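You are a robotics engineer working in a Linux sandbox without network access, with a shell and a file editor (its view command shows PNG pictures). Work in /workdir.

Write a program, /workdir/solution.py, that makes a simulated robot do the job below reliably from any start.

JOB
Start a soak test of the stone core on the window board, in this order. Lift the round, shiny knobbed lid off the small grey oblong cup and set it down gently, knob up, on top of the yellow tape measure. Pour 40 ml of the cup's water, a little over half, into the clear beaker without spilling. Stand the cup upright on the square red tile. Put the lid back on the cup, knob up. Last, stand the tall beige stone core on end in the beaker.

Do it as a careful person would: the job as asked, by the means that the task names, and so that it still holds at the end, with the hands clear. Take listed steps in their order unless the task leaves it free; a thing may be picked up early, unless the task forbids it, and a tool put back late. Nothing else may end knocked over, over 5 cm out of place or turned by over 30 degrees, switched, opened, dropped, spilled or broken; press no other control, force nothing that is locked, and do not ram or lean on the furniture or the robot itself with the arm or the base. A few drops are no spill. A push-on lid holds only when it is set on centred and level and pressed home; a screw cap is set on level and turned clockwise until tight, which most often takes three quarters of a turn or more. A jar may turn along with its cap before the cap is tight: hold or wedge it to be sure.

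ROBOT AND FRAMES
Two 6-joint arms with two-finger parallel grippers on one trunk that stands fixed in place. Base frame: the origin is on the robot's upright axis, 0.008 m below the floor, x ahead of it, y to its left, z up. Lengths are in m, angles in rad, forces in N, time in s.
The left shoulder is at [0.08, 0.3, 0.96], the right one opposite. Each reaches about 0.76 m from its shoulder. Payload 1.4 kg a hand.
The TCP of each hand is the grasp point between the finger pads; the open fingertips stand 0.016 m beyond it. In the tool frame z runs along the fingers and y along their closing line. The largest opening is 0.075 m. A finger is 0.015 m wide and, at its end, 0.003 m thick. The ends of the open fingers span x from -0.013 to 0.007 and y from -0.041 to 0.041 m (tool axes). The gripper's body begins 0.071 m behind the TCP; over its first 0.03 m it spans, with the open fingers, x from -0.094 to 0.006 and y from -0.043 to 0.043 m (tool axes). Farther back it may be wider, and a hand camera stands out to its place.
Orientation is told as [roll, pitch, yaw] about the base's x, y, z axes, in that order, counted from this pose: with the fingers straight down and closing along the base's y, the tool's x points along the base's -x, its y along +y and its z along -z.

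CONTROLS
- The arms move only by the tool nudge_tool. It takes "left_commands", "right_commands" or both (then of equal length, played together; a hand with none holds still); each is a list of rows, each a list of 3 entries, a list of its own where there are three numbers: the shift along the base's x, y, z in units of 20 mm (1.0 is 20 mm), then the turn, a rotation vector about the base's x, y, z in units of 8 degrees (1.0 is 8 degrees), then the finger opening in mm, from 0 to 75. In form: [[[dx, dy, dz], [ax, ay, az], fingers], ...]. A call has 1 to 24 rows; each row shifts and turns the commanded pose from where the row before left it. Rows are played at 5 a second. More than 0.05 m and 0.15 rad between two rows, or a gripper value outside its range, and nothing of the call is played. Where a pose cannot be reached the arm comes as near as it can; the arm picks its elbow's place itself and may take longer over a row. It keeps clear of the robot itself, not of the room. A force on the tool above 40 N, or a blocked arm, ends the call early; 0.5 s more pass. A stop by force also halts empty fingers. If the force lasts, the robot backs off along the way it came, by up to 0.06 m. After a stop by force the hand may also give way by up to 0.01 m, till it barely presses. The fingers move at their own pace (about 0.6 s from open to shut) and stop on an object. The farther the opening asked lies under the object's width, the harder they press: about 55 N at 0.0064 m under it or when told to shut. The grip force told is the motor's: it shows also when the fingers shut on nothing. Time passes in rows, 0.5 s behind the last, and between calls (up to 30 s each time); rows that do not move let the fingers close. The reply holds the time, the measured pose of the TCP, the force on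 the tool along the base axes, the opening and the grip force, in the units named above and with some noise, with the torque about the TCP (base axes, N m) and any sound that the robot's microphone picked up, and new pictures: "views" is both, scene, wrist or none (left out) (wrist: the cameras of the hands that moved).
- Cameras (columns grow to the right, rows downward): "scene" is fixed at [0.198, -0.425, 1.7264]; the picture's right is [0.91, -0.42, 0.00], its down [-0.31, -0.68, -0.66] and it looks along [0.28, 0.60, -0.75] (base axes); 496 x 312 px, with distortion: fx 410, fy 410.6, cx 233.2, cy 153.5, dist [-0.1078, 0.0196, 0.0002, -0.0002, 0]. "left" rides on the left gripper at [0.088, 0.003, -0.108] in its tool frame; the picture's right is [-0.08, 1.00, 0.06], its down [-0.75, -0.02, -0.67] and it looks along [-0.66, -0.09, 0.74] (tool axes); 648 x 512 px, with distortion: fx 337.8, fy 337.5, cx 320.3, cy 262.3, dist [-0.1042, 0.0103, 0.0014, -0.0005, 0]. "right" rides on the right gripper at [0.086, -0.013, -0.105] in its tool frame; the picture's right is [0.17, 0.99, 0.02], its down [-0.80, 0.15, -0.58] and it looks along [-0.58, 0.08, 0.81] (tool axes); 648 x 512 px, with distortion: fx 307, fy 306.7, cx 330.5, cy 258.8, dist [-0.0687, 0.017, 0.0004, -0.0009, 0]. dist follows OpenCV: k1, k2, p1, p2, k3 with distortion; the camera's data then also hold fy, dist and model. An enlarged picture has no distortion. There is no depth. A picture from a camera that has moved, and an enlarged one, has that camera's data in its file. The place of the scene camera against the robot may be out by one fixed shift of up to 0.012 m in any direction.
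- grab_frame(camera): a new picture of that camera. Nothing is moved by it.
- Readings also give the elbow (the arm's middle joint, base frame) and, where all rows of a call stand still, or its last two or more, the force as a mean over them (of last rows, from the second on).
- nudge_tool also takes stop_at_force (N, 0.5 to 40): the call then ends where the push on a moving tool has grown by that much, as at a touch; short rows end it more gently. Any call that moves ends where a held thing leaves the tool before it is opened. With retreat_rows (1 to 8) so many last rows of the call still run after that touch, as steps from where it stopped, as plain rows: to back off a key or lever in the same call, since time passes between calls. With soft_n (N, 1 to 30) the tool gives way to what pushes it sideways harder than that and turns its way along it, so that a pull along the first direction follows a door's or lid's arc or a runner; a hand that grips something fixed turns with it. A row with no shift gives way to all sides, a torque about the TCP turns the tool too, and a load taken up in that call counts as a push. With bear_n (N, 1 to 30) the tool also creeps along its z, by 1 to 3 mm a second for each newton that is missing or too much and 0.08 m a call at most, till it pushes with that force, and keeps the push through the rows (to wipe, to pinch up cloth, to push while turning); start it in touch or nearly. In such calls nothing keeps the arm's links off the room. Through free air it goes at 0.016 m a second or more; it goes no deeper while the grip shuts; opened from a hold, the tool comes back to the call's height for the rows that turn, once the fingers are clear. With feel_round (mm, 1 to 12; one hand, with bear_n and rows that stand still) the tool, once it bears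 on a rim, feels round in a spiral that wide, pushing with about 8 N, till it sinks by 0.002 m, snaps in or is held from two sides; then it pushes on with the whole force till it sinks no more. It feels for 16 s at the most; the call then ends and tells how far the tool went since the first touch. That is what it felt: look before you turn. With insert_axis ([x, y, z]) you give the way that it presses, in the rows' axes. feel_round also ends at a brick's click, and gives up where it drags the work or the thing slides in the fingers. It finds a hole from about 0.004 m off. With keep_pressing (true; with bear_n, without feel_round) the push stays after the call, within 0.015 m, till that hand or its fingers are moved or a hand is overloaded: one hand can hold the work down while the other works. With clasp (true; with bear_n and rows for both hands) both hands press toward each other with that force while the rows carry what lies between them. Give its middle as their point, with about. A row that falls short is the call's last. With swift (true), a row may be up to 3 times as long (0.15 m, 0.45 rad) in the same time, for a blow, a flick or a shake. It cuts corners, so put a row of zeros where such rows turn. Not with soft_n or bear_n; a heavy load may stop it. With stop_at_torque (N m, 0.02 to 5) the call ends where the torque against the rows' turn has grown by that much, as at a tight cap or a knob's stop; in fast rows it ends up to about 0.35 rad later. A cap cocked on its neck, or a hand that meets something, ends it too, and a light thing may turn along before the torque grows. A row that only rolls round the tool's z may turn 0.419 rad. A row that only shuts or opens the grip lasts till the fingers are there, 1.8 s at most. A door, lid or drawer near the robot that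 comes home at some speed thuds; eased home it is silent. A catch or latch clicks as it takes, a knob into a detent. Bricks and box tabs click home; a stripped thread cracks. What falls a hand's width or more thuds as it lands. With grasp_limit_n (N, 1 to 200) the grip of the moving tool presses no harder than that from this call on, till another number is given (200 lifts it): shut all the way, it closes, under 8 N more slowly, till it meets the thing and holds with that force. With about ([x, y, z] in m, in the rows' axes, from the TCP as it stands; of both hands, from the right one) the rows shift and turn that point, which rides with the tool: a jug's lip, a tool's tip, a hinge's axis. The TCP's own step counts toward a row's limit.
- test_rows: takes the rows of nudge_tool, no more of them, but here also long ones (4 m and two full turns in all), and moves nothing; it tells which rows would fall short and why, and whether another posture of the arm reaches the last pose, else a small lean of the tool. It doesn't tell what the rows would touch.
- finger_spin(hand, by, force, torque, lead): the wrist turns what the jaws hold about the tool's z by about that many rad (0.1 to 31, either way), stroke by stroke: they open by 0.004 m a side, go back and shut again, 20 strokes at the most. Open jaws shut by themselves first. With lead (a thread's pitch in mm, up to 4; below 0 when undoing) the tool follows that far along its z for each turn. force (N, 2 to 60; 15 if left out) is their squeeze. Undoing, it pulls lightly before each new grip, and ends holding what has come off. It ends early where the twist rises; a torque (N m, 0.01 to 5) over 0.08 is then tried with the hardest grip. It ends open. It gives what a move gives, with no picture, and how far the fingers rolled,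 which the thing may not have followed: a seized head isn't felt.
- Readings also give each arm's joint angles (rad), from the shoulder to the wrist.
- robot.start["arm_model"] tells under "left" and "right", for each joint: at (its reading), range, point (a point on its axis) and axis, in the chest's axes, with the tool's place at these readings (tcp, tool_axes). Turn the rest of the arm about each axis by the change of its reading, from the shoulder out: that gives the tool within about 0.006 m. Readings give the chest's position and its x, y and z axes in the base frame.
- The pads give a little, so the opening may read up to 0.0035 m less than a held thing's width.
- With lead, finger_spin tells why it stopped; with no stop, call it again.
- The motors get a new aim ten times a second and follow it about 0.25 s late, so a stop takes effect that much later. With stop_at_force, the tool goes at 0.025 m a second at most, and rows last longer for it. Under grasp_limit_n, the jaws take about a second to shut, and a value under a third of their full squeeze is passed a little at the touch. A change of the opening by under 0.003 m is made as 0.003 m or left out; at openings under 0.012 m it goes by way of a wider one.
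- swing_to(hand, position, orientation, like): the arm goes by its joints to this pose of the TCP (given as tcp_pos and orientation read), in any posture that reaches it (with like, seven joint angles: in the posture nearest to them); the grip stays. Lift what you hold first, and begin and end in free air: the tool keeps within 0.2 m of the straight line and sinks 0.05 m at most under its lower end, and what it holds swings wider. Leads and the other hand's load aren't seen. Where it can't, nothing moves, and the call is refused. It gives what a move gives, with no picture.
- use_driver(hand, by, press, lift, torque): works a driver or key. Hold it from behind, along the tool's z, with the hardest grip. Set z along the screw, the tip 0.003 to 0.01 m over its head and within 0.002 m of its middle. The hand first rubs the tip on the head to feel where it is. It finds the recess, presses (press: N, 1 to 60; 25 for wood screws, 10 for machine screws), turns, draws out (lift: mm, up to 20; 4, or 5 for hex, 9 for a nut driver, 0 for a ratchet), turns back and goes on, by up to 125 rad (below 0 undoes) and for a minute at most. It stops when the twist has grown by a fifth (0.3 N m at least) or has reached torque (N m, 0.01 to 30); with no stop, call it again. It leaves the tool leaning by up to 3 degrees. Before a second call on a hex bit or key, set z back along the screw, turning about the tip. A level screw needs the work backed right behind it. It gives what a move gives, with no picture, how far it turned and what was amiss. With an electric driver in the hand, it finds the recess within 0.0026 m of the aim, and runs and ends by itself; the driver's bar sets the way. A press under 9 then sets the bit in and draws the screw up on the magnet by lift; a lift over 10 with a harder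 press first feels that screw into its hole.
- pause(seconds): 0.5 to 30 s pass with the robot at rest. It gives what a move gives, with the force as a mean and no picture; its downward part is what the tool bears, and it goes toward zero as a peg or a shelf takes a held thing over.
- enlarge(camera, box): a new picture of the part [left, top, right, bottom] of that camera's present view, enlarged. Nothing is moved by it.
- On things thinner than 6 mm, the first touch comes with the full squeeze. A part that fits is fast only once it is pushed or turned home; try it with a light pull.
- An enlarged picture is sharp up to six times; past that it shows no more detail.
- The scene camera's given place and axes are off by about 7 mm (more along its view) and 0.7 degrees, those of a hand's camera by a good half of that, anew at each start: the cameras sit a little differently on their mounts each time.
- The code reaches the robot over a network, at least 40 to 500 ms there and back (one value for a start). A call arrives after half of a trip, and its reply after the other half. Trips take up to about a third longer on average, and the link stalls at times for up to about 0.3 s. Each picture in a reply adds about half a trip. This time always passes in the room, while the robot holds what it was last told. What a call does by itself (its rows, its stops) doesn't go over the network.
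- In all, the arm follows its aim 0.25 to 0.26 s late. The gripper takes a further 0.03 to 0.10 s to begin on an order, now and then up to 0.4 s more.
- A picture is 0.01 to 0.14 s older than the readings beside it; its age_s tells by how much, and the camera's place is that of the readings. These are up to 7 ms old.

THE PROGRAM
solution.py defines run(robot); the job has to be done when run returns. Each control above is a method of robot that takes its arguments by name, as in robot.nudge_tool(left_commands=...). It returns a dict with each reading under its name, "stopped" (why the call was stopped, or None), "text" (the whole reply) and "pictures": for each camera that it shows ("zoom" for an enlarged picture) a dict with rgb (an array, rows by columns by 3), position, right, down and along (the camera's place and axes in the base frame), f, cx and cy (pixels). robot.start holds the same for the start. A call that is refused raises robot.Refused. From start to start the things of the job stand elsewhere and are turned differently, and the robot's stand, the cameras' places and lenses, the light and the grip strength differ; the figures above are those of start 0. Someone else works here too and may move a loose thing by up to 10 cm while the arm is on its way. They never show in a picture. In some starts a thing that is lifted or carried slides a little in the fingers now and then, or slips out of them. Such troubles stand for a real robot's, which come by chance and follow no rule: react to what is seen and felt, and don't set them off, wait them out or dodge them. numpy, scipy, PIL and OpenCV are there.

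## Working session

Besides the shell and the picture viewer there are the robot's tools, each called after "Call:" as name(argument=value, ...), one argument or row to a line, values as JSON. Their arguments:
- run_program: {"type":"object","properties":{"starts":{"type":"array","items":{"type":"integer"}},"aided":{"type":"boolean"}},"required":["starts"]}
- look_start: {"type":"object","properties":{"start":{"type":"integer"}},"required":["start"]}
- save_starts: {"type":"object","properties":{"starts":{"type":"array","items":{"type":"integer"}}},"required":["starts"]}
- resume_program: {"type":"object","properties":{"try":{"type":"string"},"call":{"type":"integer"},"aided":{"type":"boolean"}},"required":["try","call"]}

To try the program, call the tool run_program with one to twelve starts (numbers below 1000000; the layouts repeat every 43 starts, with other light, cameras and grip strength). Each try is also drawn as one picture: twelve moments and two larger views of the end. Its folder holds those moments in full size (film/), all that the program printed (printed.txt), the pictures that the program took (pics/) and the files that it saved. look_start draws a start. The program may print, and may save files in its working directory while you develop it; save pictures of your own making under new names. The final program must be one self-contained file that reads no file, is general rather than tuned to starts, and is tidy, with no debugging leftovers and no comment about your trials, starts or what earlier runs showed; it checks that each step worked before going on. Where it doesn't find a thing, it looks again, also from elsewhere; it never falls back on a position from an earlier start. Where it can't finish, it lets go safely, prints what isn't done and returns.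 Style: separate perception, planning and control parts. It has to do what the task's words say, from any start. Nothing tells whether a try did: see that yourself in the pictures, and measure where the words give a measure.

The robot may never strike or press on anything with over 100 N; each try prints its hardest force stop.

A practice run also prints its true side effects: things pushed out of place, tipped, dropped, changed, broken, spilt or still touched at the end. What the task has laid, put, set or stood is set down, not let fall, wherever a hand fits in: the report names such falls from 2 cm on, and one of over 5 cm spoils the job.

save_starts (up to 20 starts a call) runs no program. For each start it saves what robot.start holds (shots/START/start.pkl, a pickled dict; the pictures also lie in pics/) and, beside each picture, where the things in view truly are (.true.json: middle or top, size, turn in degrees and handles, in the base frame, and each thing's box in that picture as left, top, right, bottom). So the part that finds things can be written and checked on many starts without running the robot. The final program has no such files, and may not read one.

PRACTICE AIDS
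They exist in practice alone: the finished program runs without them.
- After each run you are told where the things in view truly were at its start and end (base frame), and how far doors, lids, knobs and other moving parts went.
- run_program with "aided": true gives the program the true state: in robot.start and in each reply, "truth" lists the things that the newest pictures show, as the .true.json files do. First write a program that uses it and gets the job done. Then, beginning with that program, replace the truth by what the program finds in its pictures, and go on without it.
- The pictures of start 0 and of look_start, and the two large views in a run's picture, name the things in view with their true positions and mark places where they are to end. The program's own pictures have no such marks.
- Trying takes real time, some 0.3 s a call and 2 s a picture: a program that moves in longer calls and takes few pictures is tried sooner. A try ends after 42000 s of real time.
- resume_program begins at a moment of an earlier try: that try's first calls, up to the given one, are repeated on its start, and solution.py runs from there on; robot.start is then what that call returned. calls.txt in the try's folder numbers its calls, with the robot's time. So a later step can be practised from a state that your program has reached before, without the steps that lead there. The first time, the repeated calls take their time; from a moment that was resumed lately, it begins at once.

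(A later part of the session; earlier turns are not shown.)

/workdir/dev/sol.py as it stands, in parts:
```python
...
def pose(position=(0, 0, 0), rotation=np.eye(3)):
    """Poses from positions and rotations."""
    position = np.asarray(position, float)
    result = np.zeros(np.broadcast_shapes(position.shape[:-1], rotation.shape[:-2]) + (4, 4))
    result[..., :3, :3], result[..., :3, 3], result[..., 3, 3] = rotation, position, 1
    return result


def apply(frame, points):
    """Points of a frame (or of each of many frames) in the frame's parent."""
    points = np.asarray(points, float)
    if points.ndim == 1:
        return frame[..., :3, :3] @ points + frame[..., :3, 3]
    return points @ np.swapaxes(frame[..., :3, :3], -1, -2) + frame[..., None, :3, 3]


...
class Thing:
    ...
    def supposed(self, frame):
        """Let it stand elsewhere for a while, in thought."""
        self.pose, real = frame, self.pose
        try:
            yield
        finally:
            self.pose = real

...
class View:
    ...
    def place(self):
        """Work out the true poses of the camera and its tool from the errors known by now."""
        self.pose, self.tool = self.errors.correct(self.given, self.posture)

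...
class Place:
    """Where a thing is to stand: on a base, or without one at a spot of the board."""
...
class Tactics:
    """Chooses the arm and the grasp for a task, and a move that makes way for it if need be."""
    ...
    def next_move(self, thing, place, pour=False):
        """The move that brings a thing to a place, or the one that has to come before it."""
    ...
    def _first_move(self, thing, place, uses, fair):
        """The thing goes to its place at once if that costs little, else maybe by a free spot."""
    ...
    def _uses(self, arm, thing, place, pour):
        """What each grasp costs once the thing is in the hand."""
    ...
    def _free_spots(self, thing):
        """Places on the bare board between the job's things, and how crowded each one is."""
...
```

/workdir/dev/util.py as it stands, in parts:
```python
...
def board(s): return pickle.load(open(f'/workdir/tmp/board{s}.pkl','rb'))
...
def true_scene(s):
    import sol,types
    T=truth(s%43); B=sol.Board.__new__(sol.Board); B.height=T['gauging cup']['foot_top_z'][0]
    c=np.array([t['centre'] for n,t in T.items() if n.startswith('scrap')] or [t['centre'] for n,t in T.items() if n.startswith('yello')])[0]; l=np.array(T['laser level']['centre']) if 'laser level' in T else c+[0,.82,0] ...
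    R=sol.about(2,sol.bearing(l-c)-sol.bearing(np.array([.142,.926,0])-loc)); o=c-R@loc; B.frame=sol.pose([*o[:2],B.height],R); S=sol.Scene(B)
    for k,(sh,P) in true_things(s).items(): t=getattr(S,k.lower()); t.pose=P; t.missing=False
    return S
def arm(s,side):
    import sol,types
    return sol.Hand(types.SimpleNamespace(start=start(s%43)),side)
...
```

```bash
cd /workdir && cat src/30_views.py src/35_board.py; cat dev/spy.py dev/dry.py
```

```text
# ======================================================================================
# Perception: pictures, and fitting outlines to their edges
# ======================================================================================

class Lens:
    """A camera's projection."""

    def __init__(self, picture):
        self.focal = np.array([picture["f"], picture.get("fy", picture["f"])], float)
        self.centre = np.array([picture["cx"], picture["cy"]], float) - 0.5
        self.bend = [float(k) for k in picture.get("dist", np.zeros(4))[:4]]
        self.size = np.array(picture["rgb"].shape[1::-1])

    def _distort(self, flat):
        k1, k2, p1, p2 = self.bend
        x, y = flat[..., 0], flat[..., 1]
        r = x * x + y * y
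        gain = 1 + r * (k1 + k2 * r)
        return np.stack([x * gain + 2 * p1 * x * y + p2 * (r + 2 * x * x),
                         y * gain + p1 * (r + 2 * y * y) + 2 * p2 * x * y], -1)

    def pixels(self, points):
        """Pixels of points in the camera's frame; what lies behind falls outside the picture."""
        depth = np.maximum(points[..., 2], 0.5 * np.hypot(points[..., 0], points[..., 1]) + 1e-9)
        flat = self._distort(points[..., :2] / depth[..., None])
        return np.where((depth > points[..., 2])[..., None], -1e3, flat * self.focal + self.centre)

    def rays(self, pixels):
        """The lines of sight through pixels, in the camera's frame."""
        flat = seen = (pixels - self.centre) / self.focal
        for _ in range(10 if any(self.bend) else 0):
            flat = np.clip(flat + seen - self._distort(flat), -2, 2)
        return np.concatenate([flat, np.ones_like(flat[..., :1])], -1)

    def frames(self, pixels, border=3):
        """Whether pixels lie in the picture."""
        return ((pixels >= border) & (pixels < self.size - border)).all(-1)


def camera_pose(picture):
    """The camera's pose as a picture's data give it."""
    axes = np.column_stack([picture["right"], picture["down"], picture["along"]])
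    return pose(picture["position"], Rotation.from_matrix(axes).as_matrix())


class View:
    """A picture from a hand's camera, with what is known of that hand."""

    def __init__(self, picture, errors, posture):
        self.rgb = picture["rgb"]
        self.lens = Lens(picture)
        self.given = camera_pose(picture)
        self.errors, self.posture = errors, posture
        self.place()

    def place(self):
        """Work out the true poses of the camera and its tool from the errors known by now."""
        self.pose, self.tool = self.errors.correct(self.given, self.posture)

    def carried_to(self, tool):
        """The view, as if its tool had this pose."""
        view = copy(self)
        view.pose, view.tool = tool @ inv(self.tool) @ self.pose, tool
        return view

    @property
    def eye(self):
        return self.pose[:3, 3]

    def scale(self, point):
        """Pixels to the metre at a point."""
        return self.lens.focal[0] / norm(point - self.eye)

    @cached_property
    def tones(self):
        """The picture's smoothed logarithm, in which contrasts don't depend on the light."""
        return cv2.GaussianBlur(np.log(self.rgb.astype(np.float32) + 20), (0, 0), 0.7)

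    def normals(self, points, tangents):
        """The directions in the picture that lie across edges, to their left."""
        along = self.project(points + 1e-4 * tangents) - self.project(points)
        return along[..., ::-1] * [1, -1] / (norm(along, axis=-1, keepdims=True) + 1e-12)

    def project(self, points):
        return self.lens.pixels((points - self.eye) @ self.pose[:3, :3])

    def cast(self, rays, height):
        """Where lines of sight meet a level plane."""
        rays = rays @ self.pose[:3, :3].T
        return self.eye + rays * ((self.eye[2] - height) / np.maximum(-rays[..., 2:], 1e-3))

    def sees(self, points, screens=()):
        """Whether points show in the picture, hidden neither by the hand nor by the screens."""
        seen, into_tool = self.lens.frames(self.project(points)), inv(self.tool)
        for solid in screens:
            seen[seen] = ~solid.hides(self.eye, points[seen])
        for solid in hand_solids(round(self.posture.opening, 3)):
            seen[seen] = ~solid.hides(apply(into_tool, self.eye), apply(into_tool, points[seen]))
        return seen


def sample(image, pixels):
    """An image's values at a two-dimensional array of pixels."""
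    return cv2.remap(image, pixels.astype(np.float32), None, cv2.INTER_LINEAR,
                     borderMode=cv2.BORDER_REPLICATE)


class EdgeProbe:
    """The picture's edges that lie across an expected outline, near each of its points."""

    STEP = 0.5

    def __init__(self, view, outline, reach):
        points, tangents, shades = outline
        self.view, self.points = view, points
        self.pixels = view.project(points)
        self.normals = view.normals(points, tangents)
        along = self.normals[:, ::-1] * [1, -1]
        offsets = np.arange(-reach - 1, reach + 1.01, self.STEP)
        spots = self.pixels[:, None] + offsets[:, None] * self.normals[:, None]
        left, middle, right = (sample(view.tones, spots + shift * along[:, None])
                               for shift in (-1.5, 0, 1.5))
        change = np.gradient((left + middle + right) / 3, self.STEP, axis=1)
        across = norm(change, axis=2) * (change.sum(2) * shades[:, None] <= 0)
        askew = norm(right - left, axis=2) / 3
        before, here, after = across[:, :-2], across[:, 1:-1], across[:, 2:]
        peak = (here > before) & (here >= after)
        fine = 0.5 * (after - before) / np.maximum(2 * here - before - after, 1e-9)
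        self.offsets = offsets[1:-1] + self.STEP * np.where(peak, fine, 0)
        self.weights = peak * here**2 / (here**2 + 0.03**2 + (3 * askew[:, 1:-1])**2)

    def nearest(self, expected, width):
        """For each point, the offset of the edges near the expected one, and their weight."""
        weights = self.weights * np.exp(-0.5 * ((self.offsets - expected[:, None]) / width)**2)
        total = weights.sum(1)
        return (weights * self.offsets).sum(1) / (total + 1e-9), total

    def slopes(self, centre, freedoms):
        """How far each point moves across the outline (pixels) with each freedom."""
        moves = freedoms[:, None, :3] + np.cross(freedoms[:, None, 3:], self.points - centre)
        moved = self.view.project(self.points + 1e-3 * moves) - self.pixels
        return (moved * self.normals).sum(-1).T / 1e-3


@dataclass
class Fit:
    """A fitted pose, with three measures from 0 to 1.

    shown: the share of the outline in view. score: how clear and near the edges are along it.
    support: the share of it that has an edge, in the direction where that is least.
    """
    pose: np.ndarray
    shown: float = 0.0
    score: float = 0.0
    support: float = 0.0

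    @classmethod
    def judged(cls, frame, shown, weights, normals):
        borne = normals[weights > 0.15]
        shares = np.linalg.solve(normals.T @ normals + 0.5 * np.eye(2), borne.T @ borne)
        return cls(frame, shown, np.minimum(weights, 1).mean(), np.linalg.eigvals(shares).real.min())


def doubled(normals):
    """Directions as vectors of twice their angle, which are the same for both ways."""
    x, y = normals[..., 0], normals[..., 1]
    return np.stack([x * x - y * y, 2 * x * y], -1)


def grain(tones, blur):
    """The doubled direction across the edge at each pixel; nearly 1 long where it is clear."""
    tones = cv2.GaussianBlur(tones, (0, 0), blur)
    x, y = (cv2.Scharr(tones, -1, 1 - k, k, scale=blur / 32) for k in (0, 1))
    xx, yy, xy = (cv2.transform(a * b, np.ones((1, 3))) for a, b in ((x, x), (y, y), (x, y)))
    strength = xx + yy + 0.02**2
    return cv2.GaussianBlur(cv2.merge([(xx - yy) / strength, 2 * xy / strength]), (0, 0), blur)


class OutlineFitter:
    """Moves a frame until its outline lies on the edges in some views.

    outline(eye) gives points and tangents in the frame. Each row of freedoms is a step that the
    frame may take, as long as it is likely to be. Screens hide parts of it; None hides nothing.
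    """

    def __init__(self, outline, views, freedoms, screens=()):
        self.outline, self.views, self.freedoms, self.screens = outline, views, freedoms, screens

    def fit(self, frame):
        """The best pose as far from the given one as the freedoms let it be."""
        return max(self.refine(frame), self.refine(self._search(frame)), key=lambda fit: fit.score)

    def _sightings(self, frame):
        for view in self.views:
            points, tangents, shades = self.outline(apply(inv(frame), view.eye))
            points, tangents = apply(frame, points), tangents @ frame[:3, :3].T
            seen = (view.lens.frames(view.project(points)) if self.screens is None
                    else view.sees(points, self.screens))
            if seen.sum() >= 10:
                yield view, (points[seen], tangents[seen], shades[seen]), seen.mean()

    def _search(self, frame):
        """Try many poses, widely at first and then around the best."""
        random, best = np.random.default_rng(0), np.zeros(len(self.freedoms))
        reach = norm(self.freedoms[:, :3], axis=1).max()
        for spread in (1.0, 0.3):
            tries = best + spread * random.standard_normal((400, len(best)))
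            moves = nudged(frame, tries @ self.freedoms) @ inv(frame)
            scores = -0.2 * (tries**2).sum(1)
            for view, (points, tangents, _), _ in self._sightings(frame):
                points, tangents = points[::2], tangents[::2]
                blur = max(0.8, spread * reach * view.scale(frame[:3, 3]) / 7)
                pixels = np.clip(view.project(apply(moves, points)), 0, view.lens.size - 1)
                (left, top), (right, bottom) = np.int32([pixels.min((0, 1)), pixels.max((0, 1))])
                found = sample(grain(view.tones[top:bottom + 2, left:right + 2], blur),
                               pixels - [left, top])
                scores += (found * doubled(view.normals(points, tangents))).sum((1, 2))
            best = tries[scores.argmax()]
        return nudged(frame, best @ self.freedoms)

    def refine(self, frame):
        """Draw each point of the outline to the edges next to it, by least squares."""
        fit, taken = Fit(frame), np.zeros(len(self.freedoms))
        for widths in ((2.5, 2.5, 2, 2, 1.5), (1.5, 1.2, 1, 1, 1)):
            sightings = list(self._sightings(frame))
            if not sightings:
                return fit
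            probes = [EdgeProbe(view, outline, 6) for view, outline, _ in sightings]
            slopes = [probe.slopes(frame[:3, 3], self.freedoms) for probe in probes]
            step = np.zeros(len(taken))
            for width in widths:
                matrix, vector, found = np.eye(len(taken)), -taken, []
                for probe, slope in zip(probes, slopes):
                    offsets, weights = probe.nearest(slope @ step, width)
                    found.append(weights)
                    weights = weights / (weights + 0.3)
                    matrix = matrix + slope.T @ (slope * weights[:, None])
                    vector = vector + slope.T @ (offsets * weights)
                step = np.linalg.solve(matrix, vector)
            frame, taken = nudged(frame, step @ self.freedoms), taken + step
            fit = Fit.judged(frame, max(shown for _, _, shown in sightings), np.concatenate(found),
                             np.vstack([probe.normals for probe in probes]))
        return fit
# ======================================================================================
# Perception: the board's pattern as the measure for cameras and arms
# ======================================================================================

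class Chart:
    """A raster of a level plane in front of the robot: columns along x, rows along y."""

    CORNER, EXTENT = np.array([0.22, -0.45]), np.array([0.64, 1.12])

    def __init__(self, step):
        self.step = step
        self.size = tuple(np.round(self.EXTENT / step).astype(int).tolist())

    def places(self, cells, height):
        """The points at (column, row) pairs."""
        return np.insert(self.CORNER + (cells + 0.5) * self.step, 2, height, axis=-1)

    def cells(self, points):
        """The (column, row) pairs of points."""
        return (points[..., :2] - self.CORNER) / self.step - 0.5

    def plane(self, height):
        """The points of all cells."""
        return self.places(np.dstack(np.meshgrid(*map(np.arange, self.size))), height)

    def draw(self, view, image, height, screens=()):
        """An image of a view as it looks from above on a plane, and where the plane shows."""
        points = Chart(0.008).plane(height)
        steep = view.eye[2] - height > 0.2 * norm(points - view.eye, axis=-1)
        seen = np.float32(steep & view.sees(points, screens))
        pixels = cv2.resize(np.float32(view.project(points)), self.size)
        return sample(image, pixels), cv2.resize(seen, self.size) > 0.999


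FINE, COARSE = Chart(0.001), Chart(0.002)


def overhead_grain(views, height):
    """The views' mean grain on a level plane: only edges that lie in it stay sharp."""
    total, count = 0, 0.5
    for view in views:
        tones, seen = COARSE.draw(view, view.tones, height)
        seen = cv2.erode(np.float32(seen), None)[..., None]
        total, count = total + grain(tones, 0.8) * seen, count + seen
    return total / count


class Pattern:
    """The fine pattern of the board from above, and where it is known."""

    HALF = 10

    def __init__(self, image, known):
        self.image, self.known = image, known

    @classmethod
    def of(cls, view, height, screens=()):
        tones, seen = FINE.draw(view, view.tones.mean(2), height, screens)
        fine = cv2.GaussianBlur(tones, (0, 0), 1) - cv2.GaussianBlur(tones, (0, 0), 4)
        return cls(np.uint8(np.clip(128 + 400 * fine, 0, 255)), seen)

    def match(self, other, reach):
        """Cells of this pattern, and the cells at most reach away where the other shows them."""
        size = 2 * self.HALF + 1
        shared = cv2.erode(np.uint8(self.known & other.known), np.ones((size, size)), borderValue=0)
        stride = max(10, int(np.sqrt(shared.sum() / 400)))
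        padded = cv2.copyMakeBorder(other.image, *[reach] * 4, cv2.BORDER_REPLICATE)
        pairs = []
        for y, x in np.argwhere(shared[::stride, ::stride]) * stride - self.HALF:
            peak = self._peak(cv2.matchTemplate(
                padded[y:y + size + 2 * reach, x:x + size + 2 * reach],
                self.image[y:y + size, x:x + size], cv2.TM_CCOEFF_NORMED))
            if peak is not None:
                pairs.append([[x, y], peak + [x, y] - reach])
        pairs = np.reshape(pairs, (-1, 2, 2)) + self.HALF
        if len(pairs) >= 15:
            agree = cv2.findHomography(pairs[:, 0], pairs[:, 1], cv2.RANSAC, 1.2)[1]
            pairs = pairs[agree.ravel() > 0]
        return (pairs[:, 0], pairs[:, 1]) if len(pairs) >= 15 else None

    @staticmethod
    def _peak(scores):
        _, best, _, (x, y) = cv2.minMaxLoc(scores)
        if best < 0.65 or min(x, y) == 0 or max(x, y) == len(scores) - 1:
            return None
        (a, b, c), (d, e, f), (g, h, i) = scores[y - 1:y + 2, x - 1:x + 2].tolist()
        skew = (c + g - a - i) / 4
        curvature = np.array([[2 * e - d - f, skew], [skew, 2 * e - b - h]])
        least, most = np.linalg.eigvalsh(curvature)
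        if least < max(0.01, 0.08 * most):
            return None
        return [x, y] + np.linalg.solve(curvature, [(f - d) / 2, (h - b) / 2])

    def agrees(self, other):
        """Where both patterns show the same."""
        first, second = (np.float32(pattern.image) - 128 for pattern in (self, other))
        both, one, two = (cv2.blur(a * b, (17, 17))
                          for a, b in ((first, second), (first, first), (second, second)))
        return self.known & other.known & (both > 0.35 * (one + two) + 7)


def estimate(values, covariance, misfit, rounds):
    """Update values and their covariance so that the misfits (rows of two) become small."""
    root, taken = np.linalg.cholesky(covariance), np.zeros(len(values))
    for _ in range(rounds):
        now = values + root @ taken
        errors = misfit(now)
        slopes = np.array([(misfit(now + 1e-3 * step) - errors).ravel() / 1e-3 for step in root.T])
        sizes = norm(errors, axis=1)
        weighted = slopes * np.repeat(1 / (1 + (sizes / np.median(sizes) / 3)**2), 2)
        matrix = np.eye(len(values)) + weighted @ slopes.T
        taken = taken - np.linalg.solve(matrix, taken + weighted @ errors.ravel())
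    return values + root @ taken, root @ inv(matrix) @ root.T


def calibrate_mount(views):
    """Find how a hand's camera sits, from the fingers that all its views show alike."""
    view = views[0].carried_to(np.eye(4))
    view.rgb = sum(np.float32(each.rgb) for each in views) / len(views)
    chains = [chain for edges in FINGER_EDGES for chain in both_fingers(edges, view.posture.opening)]
    outline = edge_points([(chain[:-1], chain[1:], 0) for chain in chains], 0.0015)
    fit = OutlineFitter(lambda eye: outline, [view], np.eye(6) * 0.004, None).fit(np.eye(4))
    if fit.score < 0.4:
        raise Trouble("the hand's camera doesn't show its fingers")
    mount = inv(fit.pose) @ nudged(np.eye(4), view.errors.values[ArmErrors.MOUNT])
    view.errors.values[ArmErrors.MOUNT] = step_between(np.eye(4), mount)


# From the front edge of the board to the dust sheet before the window.
BOARD_DEPTH = 0.266


class Board:
    """The board's height, pattern and extent, from views of one hand, whose errors come with it."""

    def __init__(self, views, height):
        self.height = height
        errors = views[0].errors
        prior = np.r_[errors.values, height], np.diag(np.r_[errors.SPREAD, 0.04]**2)
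        self._adopt(views, prior[0])
        for reach, apart in ((36, 2), (6, len(views))):
            links = self._links(views, reach, apart)
            if len(links) < 4:
                raise Trouble("the window board isn't in sight")
            values, covariance = estimate(*prior, partial(self._misfit, views, links), 5)
            self._adopt(views, values)
            errors.covariance = covariance[:-1, :-1]
        self.frame = self._corner(views)
        self.pattern = self._mosaic(views)

    def _adopt(self, views, values):
        views[0].errors.values, self.height = values[:-1], values[-1]
        for view in views:
            view.place()

    def _links(self, views, reach, apart):
        """Pairs of views, with the first one's rays to spots and the second one's pixels of them."""
        patterns, links = [Pattern.of(view, self.height) for view in views], []
        for i, j in combinations(range(len(views)), 2):
            cells = patterns[i].match(patterns[j], reach) if j - i <= apart else None
            if cells:
                first, second = (view.project(FINE.places(spots, self.height))
                                 for view, spots in zip((views[i], views[j]), cells))
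                links.append((views[i], views[i].lens.rays(first), views[j], second))
        return links

    def _misfit(self, views, links, values):
        self._adopt(views, values)
        return np.vstack([second.project(first.cast(rays, self.height)) - pixels
                          for first, rays, second, pixels in links]) / 3

    def _corner(self, views):
        """A frame at the right end of the board's front edge, with y along that edge."""
        edges = overhead_grain(views, self.height)
        xs, ys = np.arange(0.2, 0.65, 0.002), np.arange(-0.5, 0.5, 0.004)
        lines = np.dstack(np.meshgrid(xs, ys, self.height))

        def strengths(rotation):
            found = sample(edges, COARSE.cells(lines @ rotation.T)) @ doubled(rotation[:, 0])
            return cv2.blur(found, (3, 1))

        rotation = max(about(2, np.arange(-15, 15, 0.3) * DEG),
                       key=lambda each: strengths(each).sum(0).max())
        found = strengths(rotation)
        front = found.sum(0).argmax()
        end = np.cumsum(found[:, front] - 0.6).argmin()
        return pose(rotation @ lines[end, front], rotation)

    def covers(self, points, border=0.0):
        """Whether points lie over the board."""
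        x, y, _ = np.moveaxis(apply(inv(self.frame), points), -1, 0)
        return (x > border) & (x < BOARD_DEPTH - border) & (y > 0.4 * x + border)

    def _mosaic(self, views):
        """Blend the views where they agree: there the board lies bare."""
        patterns = [Pattern.of(view, self.height) for view in views]
        votes = np.zeros((len(views), *FINE.size[::-1]), np.uint8)
        for i, j in combinations(range(len(views)), 2):
            votes[[i, j]] += patterns[i].agrees(patterns[j])
        total = votes.sum(0, dtype=np.float32)
        image = sum(np.float32(pattern.image) * count for pattern, count in zip(patterns, votes))
        return Pattern(np.uint8((image + 0.128) / (total + 0.001)),
                       (total >= 2) & self.covers(FINE.plane(self.height)))

    def align(self, view, screens, reach=10):
        """Correct the errors of a view's camera by the part of the board that it shows."""
        view.place()
        cells = self.pattern.match(Pattern.of(view, self.height, screens), reach)
        if cells is None:
            return False
        spots, seeming = (FINE.places(each, self.height) for each in cells)
        pixels, errors = view.project(seeming), view.errors

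        def misfit(values):
            errors.values = values
            view.place()
            return (view.project(spots) - pixels) / 2

        errors.values, errors.covariance = estimate(
            errors.values, errors.covariance + np.diag(errors.DRIFT**2), misfit, 3)
        view.place()
        return True
import pickle as _pk, time as _tm, traceback as _tb
cv2.setNumThreads(1)
np.set_printoptions(precision=1,suppress=True,linewidth=220)
_LOG=open('trace.txt','w'); _REC=open('rec.pkl','wb'); _ST=dict(n=0,t=0,pic=0,truth={},job=None)
def _say(*a): print('[%d %.0fs]'%(_ST['n'],_ST['t']),*a,file=_LOG,flush=True)
class _Spy:
    def __init__(s,robot): s.robot=robot; s.start=robot.start; s.Refused=robot.Refused; _pk.dump(('start',{},dict(robot.start)),_REC)
    def __getattr__(s,name):
        def call(**k):
            r=getattr(s.robot,name)(**k); _ST['n']+=1; _ST['t']=r.get('time_s',_ST['t']); _pk.dump((name,k,dict(r)),_REC); _REC.flush()
            for t in r.get('truth') or []:
                o=_ST['truth'].get(t['name']); _ST['truth'][t['name']]=t; j=_ST['job']
                held=[_N[h.held.name] for h in j.hands if h.held]
                if o and not o.get('held') and t['name'] not in held and norm(np.subtract(t['centre'],o['centre']))>.004: _say('!! TRUE MOVE',t['name'],o['centre'],t['centre'],t.get('tilt'))
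                t['held']=t['name'] in held
            if r.get('stopped'): _say('!! STOPPED',r['stopped'],[l for l in r['text'].split('\n') if not l.startswith(('left','right','chest'))])
            return r
        return call
_N={'lid':'plug','cup':'gauging cup','tape measure':'tape measure','core':'stone core','beaker':'test beaker','tile':'lifted quarry tile'}
def _wrap(cls,name,after):
    f=getattr(cls,name)
    def g(self,*a,**k):
        r=f(self,*a,**k); after(self,r,*a,**k); return r
    setattr(cls,name,g)
def _announce(cls,name):
    f=getattr(cls,name)
    def g(self,*a,**k):
        _say('>>',getattr(self,'side',''),name,*[getattr(x,'thing',x).name for x in a if isinstance(x,(Thing,Move))],'cpu %.0f'%_tm.process_time())
        try: return f(self,*a,**k)
        except Trouble as e: _say('!! TROUBLE in',name,e); raise
    setattr(cls,name,g)
for _n in 'take put pour measure_water inspect back_off let_go'.split(): _announce(Hand,_n)
def _sent(self,r,c,**k):
    e=step_between(self.aim,self.tool); q=self.errors.nominal.inverse(self.command)[0]
    _say('   mv',self.side[0],len(c),'at',np.int32(self.aim[:3,3]*1000),'err',e[:3]*1000,e[3:]/DEG,'open %.1f'%(1000*self.posture.opening))
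    _pk.dump(('joints',dict(side=self.side,n=len(c),cmd=q,read=self.posture.joints,way=self.way,trim=self.trim,load=self.load,t=_ST['t']),{}),_REC)
_wrap(Arm,'_send',_sent)
_FITS=[]
_wrap(OutlineFitter,'fit',lambda self,r,frame:_FITS.append((self.outline,r,frame)))
def _looked(self,seen):
    o=[]
    for ol,f,fr in _FITS:
        for t in self.scene.things:
            if ol==t.shape.outline and f.shown>.2: o.append('%s%s %d/%d %s%s'%('H:' if t is self.held else '+' if t in seen else '?' if t.missing else '.',t.name[:4],100*f.shown,100*f.support,(f.pose-fr)[:3,3]*1000,step_between(fr,f.pose)[3:]/DEG if t is self.held else ''))
    _FITS.clear(); _say('   look',*o)
    if _ST['truth']:
        o=[]
        for t in seen+[self.held]*bool(self.held):
            T=_ST['truth'].get(_N[t.name])
            if T: o.append('%s %s%s'%(t.name[:4],np.int32(np.round(((t.foot+t.top)/2-T['centre'])*1000)),' tilt %.1f/%d'%(lean(t.pose)/DEG,T['tilt']) if t is self.held else ''))
        _say('     vs truth',*o)
_wrap(Hand,'look',_looked)
_al=Board.align
def _align(self,view,*a):
    t=view.tool; ok=_al(self,view,*a); e=step_between(t,view.tool)
    if not ok or norm(e[:3])>.0007: _say('     align',ok,e[:3]*1000,e[3:]/DEG)
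    return ok
Board.align=_align
_wrap(Tactics,'next_move',lambda self,m,*a:_say('== move',m.arm.side,m.thing.name,'to',m.place.base.name if m.place.base else 'spot','pitch %.0f cost %.1f'%(180-lean(m.hold.grasp)/DEG,m.cost)))
_wrap(Hand,'measure_water',lambda self,v:_say('== water %.1f'%(v/ML)))
def run(robot):
    try:
        _ST['job']=j=Job(_Spy(robot)); j.run()
    except Exception: _say(_tb.format_exc()); print(_tb.format_exc()[-500:])
    _say('end cpu %.0f'%_tm.process_time())
def _dry(self,water,keep):
    beaker=self.scene.beaker
    way,cost=self.planner().pour(beaker,inv(self.grip)); _say('== dry pour',way/DEG,cost)
    if np.isinf(cost): raise BadGrip('no pour')
    t=pouring(beaker,*way,0)@inv(self.grip); self.inspect(beaker,t); self._expect_firm(); self.go(t); self.look(); water.left=None; water.full+=DOSE
Hand.pour=_dry
```

```bash
cd /workdir && cat tmp/kk.sh dev/kin.py dev/ed.py dev/build.py; cat tmp/top.py; sed -n 1,200p dev/util.py
```

```text
export OMP_NUM_THREADS=1; cd /workdir
python3 tmp/kin.py "list($1)[::2]" > tmp/k0.txt 2>&1 & python3 tmp/kin.py "list($1)[1::2]" > tmp/k1.txt 2>&1; wait
cat tmp/k0.txt tmp/k1.txt | sort -n | grep -v "^[0-9]* sim [0-9]*s cpu [0-9]*s \(([a-z ]*) \)\?L:lid L:cup L:lid L:core$" | cut -c1-${2:-170}
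import numpy as np, pickle, time
from scipy.spatial.transform import Rotation as Rot
def rv(v): return Rot.from_rotvec(v).as_matrix()
def logR(R): return Rot.from_matrix(R).as_rotvec()
DOWN=np.diag([-1.,1,-1])
def toolR(pitch,yaw,roll=0):
    "degrees: pitch from straight down toward azimuth yaw; roll about the fingers"
    p,y,r=np.radians([pitch,yaw,roll]); return rv([0,0,y])@rv([0,-p,0])@DOWN@rv([0,0,r])
class Kin:
    def __init__(s,start,side):
        m=start['arm_model'][side]; k=[0,1,3,4,5,6]
        s.at=np.array(m['at'])[k]; s.rng=np.array(m['range'])[k]
        c=np.array([0,0,.96]); s.pt=np.array(m['point'])[k]+c; s.ax=np.array(m['axis'])[k]; s.ax/=np.linalg.norm(s.ax,axis=1)[:,None]
        s.tcp=np.array(m['tcp'])+c; s.R=Rot.from_matrix(np.array(m['tool_axes']).T).as_matrix()
        s.sg=-1 if side=='left' else 1
        s.w=(s.pt[4]-s.tcp)@s.R; s.w[0]=((s.pt[5]-s.tcp)@s.R)[0]; s.w[1]=0
    def fk(s,q,all=False):
        R=np.eye(3); t=np.zeros(3); P=[];A=[]
        for i in range(6):
            P.append(R@s.pt[i]+t);A.append(R@s.ax[i])
            Ri=rv(s.ax[i]*(q[i]-s.at[i])); t=t+R@(s.pt[i]-Ri@s.pt[i]); R=R@Ri
        if all: return R@s.tcp+t,R@s.R,np.array(P),np.array(A)
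        return R@s.tcp+t,R@s.R
    def ik(s,p,R,q0):
        q=np.array(q0,float)
        for _ in range(60):
            p1,R1,P,A=s.fk(q,True); e=np.r_[p-p1,0.2*logR(R@R1.T)]
            if np.linalg.norm(e)<1e-5: break
            J=np.vstack([np.cross(A,p1-P).T,0.2*A.T]); d=np.linalg.solve(J.T@J+1e-5*np.eye(6),J.T@e)
            q=np.clip(q+d*min(1,0.4/np.abs(d).max()),s.rng[:,0],s.rng[:,1])
        return q,np.linalg.norm(e)
class Arm:
    def __init__(s,robot,side,log):
        s.robot=robot;s.side=side;s.k=Kin(robot.start,side) if 'arm_model' in robot.start else None;s.log=log;s.upd(robot.start); s.cp=s.p.copy(); s.cR=s.R.copy(); s.g=75
    def upd(s,r):
        s.r=r;s.p=np.array(r[s.side+'_tcp_pos']);s.R=Rot.from_euler('xyz',r[s.side+'_orientation']).as_matrix()@DOWN
        s.q=np.array(r[s.side+'_joint angles'])[[0,1,3,4,5,6]]
    def play(s,poses,g=None,**kw):
        rows=[]
        if g is not None: s.g=g
        for p,R in poses:
            rows.append([((p-s.cp)/0.02).tolist(),(np.degrees(logR(R@s.cR.T))/8).tolist(),s.g]); s.cp=np.array(p);s.cR=R
        v=kw.pop('views',None)
        for i in range(0,len(rows),24):
            k=dict(kw)
            if v and i+24>=len(rows): k['views']=v
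            r=s.robot.nudge_tool(**{s.side+'_commands':rows[i:i+24]},**k); s.upd(r)
            if r['stopped']: print('STOP',r['stopped']); break
        r['cmd']=(s.side,s.cp.copy(),s.cR.copy()); s.log.append(r)
        print(s.side,'t',r['time_s'],'p',s.p,'err mm',np.round((s.p-s.cp)*1000,1),'deg',np.round(np.degrees(logR(s.R@s.cR.T)),2),'F',r[s.side+'_wrist_force'],'open',r[s.side+'_opening'])
        return r
    def line(s,p,R=None,step=0.03,astep=0.1,hold=1,**kw):
        R=s.cR if R is None else R; p=np.array(p,float); w=logR(R@s.cR.T)
        n=int(max(1,np.ceil(np.linalg.norm(p-s.cp)/step),np.ceil(np.linalg.norm(w)/astep)))
        return s.play([(s.cp+(p-s.cp)*t,rv(w*t)@s.cR) for t in list(np.arange(1,n+1)/n)+[1]*hold],**kw)
def sub(f,a,b):
    import glob
    f=glob.glob('/workdir/src/'+f+'*')[0] if '/' not in f else f
    s=open(f).read(); assert s.count(a)==1,(f,s.count(a),a); open(f,'w').write(s.replace(a,b))
import glob,sys
def build(extra=()):
    return '\n\n'.join(open(f).read().rstrip('\n')+'\n' for f in sorted(glob.glob('/workdir/src/*.py'))+list(extra))
if __name__=='__main__':
    open('/workdir/dev/sol.py','w').write(build())
    open('/workdir/solution.py','w').write(build(sys.argv[1:]))
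import sys; sys.path.insert(0,'/workdir/dev')
from util import *; from sol import *
def top(S,label='',extra=()):
    im=np.full((420,760,3),255,np.uint8); px=lambda P:np.int32(np.c_[(.62-P[:,1])*800,(.68-P[:,0])*800])
    cv2.polylines(im,[px(apply(S.board.frame,[[0,0,0],[.04,.02,0],[.266,.125,0],[.266,1,0],[0,1,0]]))],True,(0,0,0))
    for t,c in zip(S.things,[(150,150,150),(0,0,0),(220,180,0),(150,100,50),(0,150,255),(255,0,0)]):
        cv2.polylines(im,[cv2.convexHull(px(apply(t.pose,t.shape.corners)))],True,c,2)
    for P in extra:
        for p in px(P): cv2.circle(im,tuple(p.tolist()),1,(0,160,0),-1)
    for y in (.3,-.3): cv2.circle(im,tuple(px(np.array([[.16,y]]))[0].tolist()),4,(0,0,0),-1)
    cv2.putText(im,str(label),(5,25),0,.8,(0,0,0),2); return im
if __name__=='__main__': sheet([top(true_scene(s),s) for s in eval(sys.argv[1])],3,'tmp/a.png',.7)
import json,pickle,numpy as np,cv2
def truth(i):
    T={}
    for c in ['scene','left','right']:
        for t in json.load(open(f'/workdir/shots/{i}/pics/000_{c}.true.json'))['things']: T[t['name']]=t
    return T
def start(i): return pickle.load(open(f'/workdir/shots/{i}/start.pkl','rb'))
def proj(p,X):
    X=np.asarray(X,float); d=X-p['position']
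    z=d@p['along']; x=d@p['right']/z; y=d@p['down']/z
    k=p.get('dist',np.zeros(5)); r=x*x+y*y; g=1+k[0]*r+k[1]*r*r
    return np.stack([p['f']*(x*g+2*k[2]*x*y+k[3]*(r+2*x*x))+p['cx'],p.get('fy',p['f'])*(y*g+k[2]*(r+2*y*y)+2*k[3]*x*y)+p['cy']],-1)
def sheet(ims,n,path,scale=1):
    h=max(i.shape[0] for i in ims); w=max(i.shape[1] for i in ims)
    ims=[cv2.copyMakeBorder(i if i.ndim==3 else cv2.cvtColor(i,cv2.COLOR_GRAY2RGB),0,h-i.shape[0],0,w-i.shape[1],cv2.BORDER_CONSTANT) for i in ims]
    while len(ims)%n: ims.append(np.zeros_like(ims[0]))
    o=np.vstack([np.hstack(ims[i:i+n]) for i in range(0,len(ims),n)])
    if scale!=1: o=cv2.resize(o,None,fx=scale,fy=scale,interpolation=cv2.INTER_AREA if scale<1 else cv2.INTER_CUBIC)
    cv2.imwrite(path,o[...,::-1])
def circ(c,r,z,n=48):
    a=np.linspace(0,2*np.pi,n); return np.c_[c[0]+r*np.cos(a),c[1]+r*np.sin(a),z+0*a]
def rect(c,s,yaw,z):
    a=np.radians(yaw); u=np.array([np.cos(a),np.sin(a)]); v=np.array([-u[1],u[0]])
    P=[np.r_[np.array(c[:2])+i*u*s[0]/2+j*v*s[1]/2,z] for i,j in [(1,1),(1,-1),(-1,-1),(-1,1),(1,1)]]
    return np.vstack([np.linspace(P[i],P[i+1],10) for i in range(4)])
def curves(T):
    C=[]
    for n,t in T.items():
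        if n in('plug',): C.append(circ(t['centre'],.034,t['foot_top_z'][0]))
        if n in('test beaker','stone core'): C+=[circ(t['centre'],t['size'][1]/2,z) for z in t['foot_top_z']]
        if n in('gauging cup','lifted quarry tile','tape measure'): C+=[rect(t['centre'],t['size'],t['yaw'],z) for z in t['foot_top_z']]
    return C
def draw(p,C,col=(0,255,0),im=None):
    im=p['rgb'].copy() if im is None else im
    for c in C:
        d=c-p['position']
        if ((d@p['along'])<0.4*np.linalg.norm(d,axis=1)).any(): continue
        cv2.polylines(im,[np.round(proj(p,c)*16).astype(np.int32)],False,col,1,cv2.LINE_AA,4)
    return im
def runlog(n,s="*"):
    import glob; return pickle.load(open(glob.glob(f'/workdir/runs/{n:03d}_start{s}/log.pkl')[0],'rb'))
def flip(im): return np.ascontiguousarray(im[::-1,::-1])
def posture_of(r,side,link,load=0):
    import sol
    from scipy.spatial.transform import Rotation
    T=sol.pose(r[side+'_tcp_pos'],Rotation.from_euler('xyz',r[side+'_orientation']).as_matrix()@sol.FINGERS_DOWN)
    q=link.inverse(T)[0]; P=sol.Posture(T,q,r[side+'_opening'],load)
    if 'cmd' in r and r['cmd'][0]==side: P.way=-np.tanh((q-link.inverse(sol.pose(*r['cmd'][1:]))[0])/.004)
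    return P
def dots(v,X,im=None,col=(0,255,0),k=1):
    if im is None: im=cv2.resize(v.rgb,None,fx=k,fy=k,interpolation=cv2.INTER_CUBIC)
    for u in v.project(X):
        x,y=np.round((u+.5)*k-.5).astype(int)
        if 0<=x<im.shape[1] and 0<=y<im.shape[0]: im[y,x]=col
    return im
def fat(v,X,k=1,im=None,col=(0,255,0)):
    if im is None: im=cv2.resize(v.rgb,None,fx=k,fy=k,interpolation=cv2.INTER_CUBIC)
    for u in v.project(X): cv2.circle(im,tuple(np.round(((u+.5)*k-.5)*16).astype(int).tolist()),12,col,-1,cv2.LINE_AA,4)
    return im
def mkview(d,P,E):
    import sol
    v=sol.View.__new__(sol.View); v.rgb=d['rgb']; v.lens=sol.Lens.__new__(sol.Lens); v.lens.__dict__=d['lens']; v.given=d['given']; v.errors=E; v.posture=sol.Posture(**P) if P else None; v.place(); return v
def survey(s):
    import sol,glob
    o=pickle.load(open(sorted(glob.glob(f'/workdir/runs/*_start{s}/survey.pkl'))[-1],'rb')); E=sol.ArmErrors(sol.Linkage(start(s%43),'left'))
    return [mkview(d,P,E) for d,P in o['views']],o
NAMES={'plug':'LID','gauging cup':'CUP','test beaker':'BEAKER','stone core':'CORE','lifted quarry tile':'TILE','tape measure':'TAPE'}
def true_things(s):
    import sol
    T=truth(s%43) if isinstance(s,int) else s
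    return {k:(getattr(sol,k),sol.pose([*T[n]['centre'][:2],T[n]['foot_top_z'][0]],sol.about(2,np.radians(T[n]['yaw'])))) for n,k in NAMES.items() if n in T}
def board(s): return pickle.load(open(f'/workdir/tmp/board{s}.pkl','rb'))
def crop(v,P,size=300,pad=8,marks=True):
    u=v.project(P); u=u[u[:,0]>-500]; c=(u.min(0)+u.max(0))/2; h=(u.max(0)-u.min(0)).max()/2+pad; k=size/2/h
    up=v.project(P.mean(0)+[0,0,.01])-v.project(P.mean(0)); up/=np.linalg.norm(up); R=k*np.array([[-up[1],up[0]],-up]); M=np.c_[R,size/2-R@c]
    im=cv2.warpAffine(v.rgb,M,(size,size),flags=cv2.INTER_CUBIC)
    if marks:
        for x in u@R.T+M[:,2]: cv2.circle(im,tuple(np.round(x*16).astype(int).tolist()),8,(0,255,0),-1,cv2.LINE_AA,4)
    return im
def true_scene(s):
    import sol,types
    T=truth(s%43); B=sol.Board.__new__(sol.Board); B.height=T['gauging cup']['foot_top_z'][0]
    c=np.array([t['centre'] for n,t in T.items() if n.startswith('scrap')] or [t['centre'] for n,t in T.items() if n.startswith('yello')])[0]; l=np.array(T['laser level']['centre']) if 'laser level' in T else c+[0,.82,0]; loc=np.array([.143,.105,0] if any(n.startswith('scrap') for n in T) else [.045,.159,0])
    R=sol.about(2,sol.bearing(l-c)-sol.bearing(np.array([.142,.926,0])-loc)); o=c-R@loc; B.frame=sol.pose([*o[:2],B.height],R); S=sol.Scene(B)
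    for k,(sh,P) in true_things(s).items(): t=getattr(S,k.lower()); t.pose=P; t.missing=False
    return S
def arm(s,side):
    import sol,types
    return sol.Hand(types.SimpleNamespace(start=start(s%43)),side)
def rec(n,s):
    f=open(f'/workdir/runs/{n:03d}_start{s}/rec.pkl','rb')
    while True:
        try: yield pickle.load(f)
        except EOFError: return
def calls(n,s,lo=0,hi=10**6):
    i=-1
    for name,k,r in rec(n,s):
        if name!='joints': i+=1
        if i>hi: return
        if i>=lo: yield i,name,k,r
class Replay:
    """feeds a run's recorded replies to a (slightly) changed program"""
    Refused=KeyError
    def __init__(s,n,st,stop=10**6): s.it=((a,b,c) for a,b,c in rec(n,st) if a!='joints'); s.start=next(s.it)[2]; s.n=0; s.stop=stop; s.truth={}
    def __getattr__(s,name):
        def call(**k):
            if s.n>=s.stop: raise StopIteration
            a,b,c=next(s.it); s.n+=1; assert a==name,(s.n,a,name)
            s.truth.update({t['name']:t for t in c.get('truth') or []})
            return c
        return call
```

```bash
cd /workdir && cat tmp/kin.py; OMP_NUM_THREADS=1 python3 tmp/top.py "[17,3,23,12,13,4]"
```

```text
"""kinematic simulation of the whole job with true poses"""
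import sys,time,types; sys.path.insert(0,'/workdir/dev')
from util import *; import sol; from sol import *
ROWS=[0]; OUT=[]
def _send(self,c,**k):
    j,sp=self.errors.nominal.inverse(c); ROWS[0]+=len(c)+4
    if sp.min()<-.03: OUT.append('!limit %.2f %s %s'%(sp.min(),'/'.join(f.name for f in __import__('traceback').extract_stack()[-6:-2]),j[sp.argmin()].round(2)))
    self._note(self.aim,self.opening or W[0]); self.command=c[-1]
W=[0]; Arm._send=_send; ArmErrors.true_tool=lambda s,p:p.tool
def pic(self):
    v=copy(self.view); v.posture=self.posture; v.given=self.aim@self.mount; v.place(); self.view=v; ROWS[0]+=4; return v
Arm.picture=pic; Arm.close_up=lambda s,p:None; sol.seat=lambda v,t,g:g; sol.calibrate_mount=lambda v:None; Board.align=lambda *a:True
def mw(v,c): return 74*ML if J.water.full is None else 34*ML
sol.gauge=mw
def chk(self,t,v):
    s=max([x[2] for x in self._fitter(t,[v])._sightings(t.pose)] or [0]); SH[t.name]=s
    if s>.5: t.missing=False
    return s>.3
SH={}; Scene.check=chk
tk=Hand.take
def take(self,m): W[0]=m.grasps.width; OUT.append(self.side[0].upper()+':'+m.thing.name+'*'*(W[0]<.01)); tk(self,m)
Arm.weigh=lambda s:None
Hand.take=take
rk=Planner.route
def route(self,a,b):
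    try: p=rk(self,a,b)
    except Trouble:
        pickle.dump((self,a,b),open('/workdir/tmp/route.pkl','wb')); raise
    run=np.r_[0,norm(np.diff(p[:,:3,3],axis=0),axis=1).cumsum()]; c=self._clearance(p,self.linkage.inverse(p)[0]); r=self._risk(c,run[:,None])
    if r>.4: k=(np.minimum(c[0],c[-1])-c.min(0)).argmax(); OUT.append('risk%.1f(o%d %dmm)'%(r,k,1000*c.min(0)[k]))
    return p
Planner.route=route
sol.print=lambda *a: OUT.append(' '.join(map(str,a))) if not str(a[0]).startswith(('Done','Poured')) else None
def jiggle(S,rng):
    t=S.things[rng.integers(1,6)]
    for _ in range(100):
        d=about(2,rng.uniform(0,7))[:,0]*rng.uniform(.04,.1); P=shifted(t.pose,d)@pose(rotation=about(2,rng.uniform(-.5,.5))); X=apply(P,skin(t.shape.corners,.01)); B=apply(inv(S.board.frame),X)
        if B[:,0].min()>.01 and B[:,0].max()<.255 and B[:,1].min()>.14 and B[:,1].max()<.81 and min(x.distance(X).min() for o in S.things[1:] if o is not t for x in o.solids())>.012:
            t.pose=P
            if t is S.cup: S.lid.pose=shifted(S.lid.pose,d)
            return t.name
for s in eval(sys.argv[1]):
    S=true_scene(s%100); OUT.clear(); ROWS[0]=0; t=time.process_time()
    if s>=100: OUT.append('(%s moved)'%jiggle(S,np.random.default_rng(s)))
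    J=Job(types.SimpleNamespace(start=start(s%100),pause=lambda seconds:0,Refused=KeyError))
    def survey_():
        J.scene=J.left.scene=S
        for h,p in ((J.left,TOURS['left'][-1]),(J.right,RESTS['right'])): h.aim=p; h._note(p,.075)
    J.survey=survey_; J.run(); print(s,'sim %.0fs cpu %.0fs'%(ROWS[0]*.2,time.process_time()-t),*OUT[:14],flush=True)
```

View /workdir/tmp/a.png

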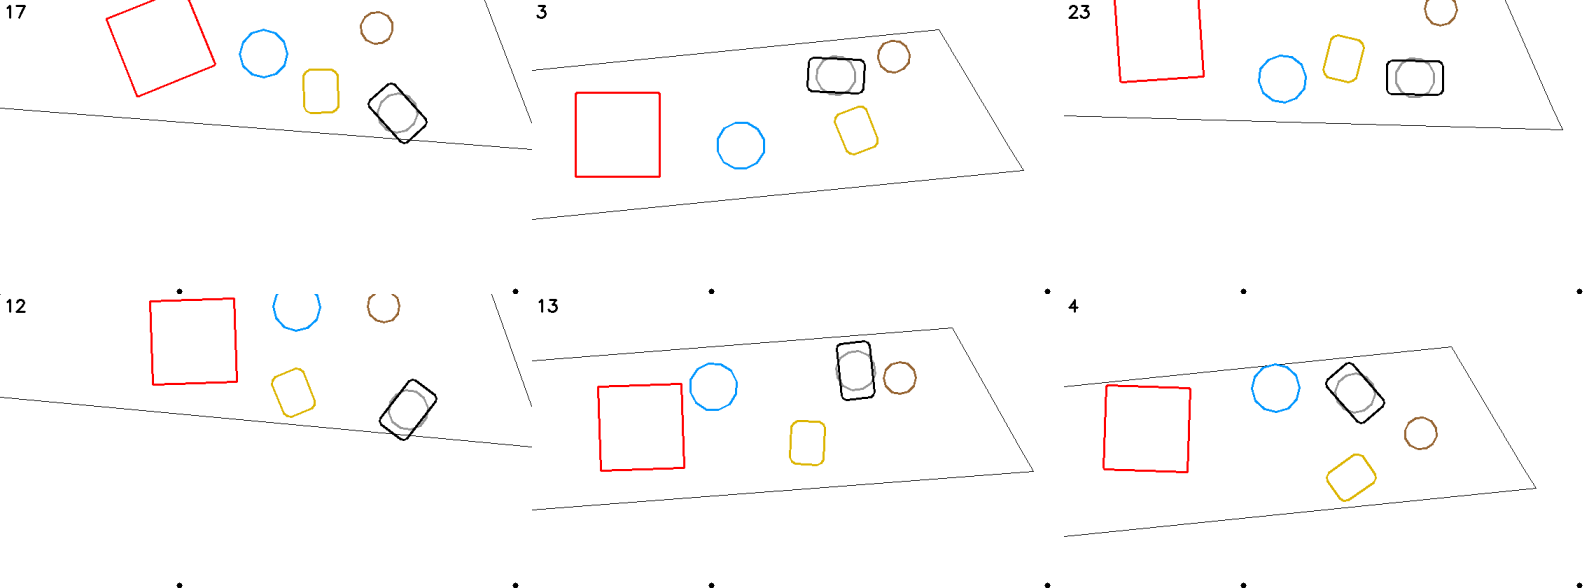

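```bash
cd /workdir && cat > tmp/p6.py <<'E'
import sys,time,types; sys.path.insert(0,'/workdir/dev')
from util import *; import sol; from sol import *
np.set_printoptions(precision=3,suppress=True)
for s in eval(sys.argv[1]):
    S=true_scene(s); S.lid.pose=pose(S.tape.top); arms=[arm(s,'left'),arm(s,'right')]; T=Tactics(S,arms); place=Place(S.tile); thing=S.cup
    uses={a:T._uses(a,thing,place,True)+k for k,a in enumerate(arms)}
    print(s,'uses',[u.min() for u in uses.values()])
    fair=min(c.min() for c in uses.values())+4
    def show(m): return (m.arm.side,m.thing.name,m.grasps.width,round(m.cost,2),m.place.base and m.place.base.name, apply(inv(S.board.frame),m.place.point))
    print(' best',show(T._first_move(thing,place,uses,fair)))
    with S.core.supposed(pose()): print(' freed',show(T._first_move(thing,place,uses,fair)))
    print(' spots',[(apply(inv(S.board.frame),p.point)[:2],round(c,1)) for p,c in T._free_spots(thing)[::3]])
    print(' next',show(T.next_move(thing,place,True)))
E
OMP_NUM_THREADS=1 python3 tmp/p6.py "[17,3,23,12,13,4]"
```

```text
17 uses [np.float64(2.3601607667670206), np.float64(inf)]
 best ('left', 'cup', 0.06, np.float64(inf), 'tile', array([0.14 , 0.694, 0.019]))
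 freed ('right', 'cup', 0.06, np.float64(7.35), None, array([0.17 , 0.313, 0.   ]))
 spots [(array([0.19 , 0.413]), np.float64(1.3))]
 next ('right', 'core', 0.056, np.float64(11.1), None, array([0.195, 0.311, 0.   ]))
3 uses [np.float64(2.1878810166055915), np.float64(inf)]
 best ('left', 'cup', 0.003, np.float64(12.13), None, array([0.17, 0.4 , 0.  ]))
 freed ('left', 'cup', 0.003, np.float64(12.12), None, array([0.17, 0.4 , 0.  ]))
 spots [(array([0.17, 0.4 ]), np.float64(0.6)), (array([0.19, 0.56]), np.float64(1.2))]
 next ('left', 'cup', 0.003, np.float64(12.13), None, array([0.17, 0.4 , 0.  ]))
23 uses [np.float64(2.3285208236702837), np.float64(inf)]
 best ('right', 'cup', 0.003, np.float64(10.51), None, array([0.085, 0.266, 0.   ]))
 freed ('right', 'cup', 0.003, np.float64(10.49), None, array([0.085, 0.266, 0.   ]))
 spots [(array([0.085, 0.266]), np.float64(0.3)), (array([0.19 , 0.494]), np.float64(0.9)), (array([0.19 , 0.554]), np.float64(0.9))]
 next ('right', 'cup', 0.003, np.float64(10.51), None, array([0.085, 0.266, 0.   ]))
12 uses [np.float64(3.7987471033373925), np.float64(inf)]
 best ('left', 'cup', 0.06, np.float64(3.82), 'tile', array([0.132, 0.647, 0.019]))
 freed ('left', 'cup', 0.06, np.float64(3.82), 'tile', array([0.132, 0.647, 0.019]))
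 spots [(array([0.07 , 0.305]), np.float64(0.1)), (array([0.11 , 0.345]), np.float64(0.3))]
 next ('left', 'cup', 0.06, np.float64(3.82), 'tile', array([0.132, 0.647, 0.019]))
13 uses [np.float64(2.4972433051460143), np.float64(inf)]
 best ('left', 'cup', 0.003, np.float64(10.4), None, array([0.07 , 0.535, 0.   ]))
 freed ('left', 'cup', 0.06, np.float64(2.66), 'tile', array([0.132, 0.693, 0.019]))
 spots [(array([0.07 , 0.275]), np.float64(0.3)), (array([0.19 , 0.335]), np.float64(0.9)), (array([0.07 , 0.535]), np.float64(0.4)), (array([0.19 , 0.395]), np.float64(1.8))]
 next ('left', 'core', 0.056, np.float64(6.12), None, array([0.07 , 0.535, 0.   ]))
4 uses [np.float64(3.1535436388599587), np.float64(inf)]
 best ('left', 'cup', 0.06, np.float64(8.1), 'tile', array([0.175, 0.681, 0.019]))
 freed ('left', 'cup', 0.06, np.float64(3.62), 'tile', array([0.175, 0.681, 0.019]))
 spots [(array([0.07 , 0.485]), np.float64(0.1)), (array([0.17 , 0.305]), np.float64(0.7)), (array([0.11 , 0.525]), np.float64(0.4)), (array([0.11 , 0.425]), np.float64(1.0)), (array([0.15 , 0.365]), np.float64(1.6))]
 next ('left', 'cup', 0.06, np.float64(8.1), 'tile', array([0.175, 0.681, 0.019]))
```

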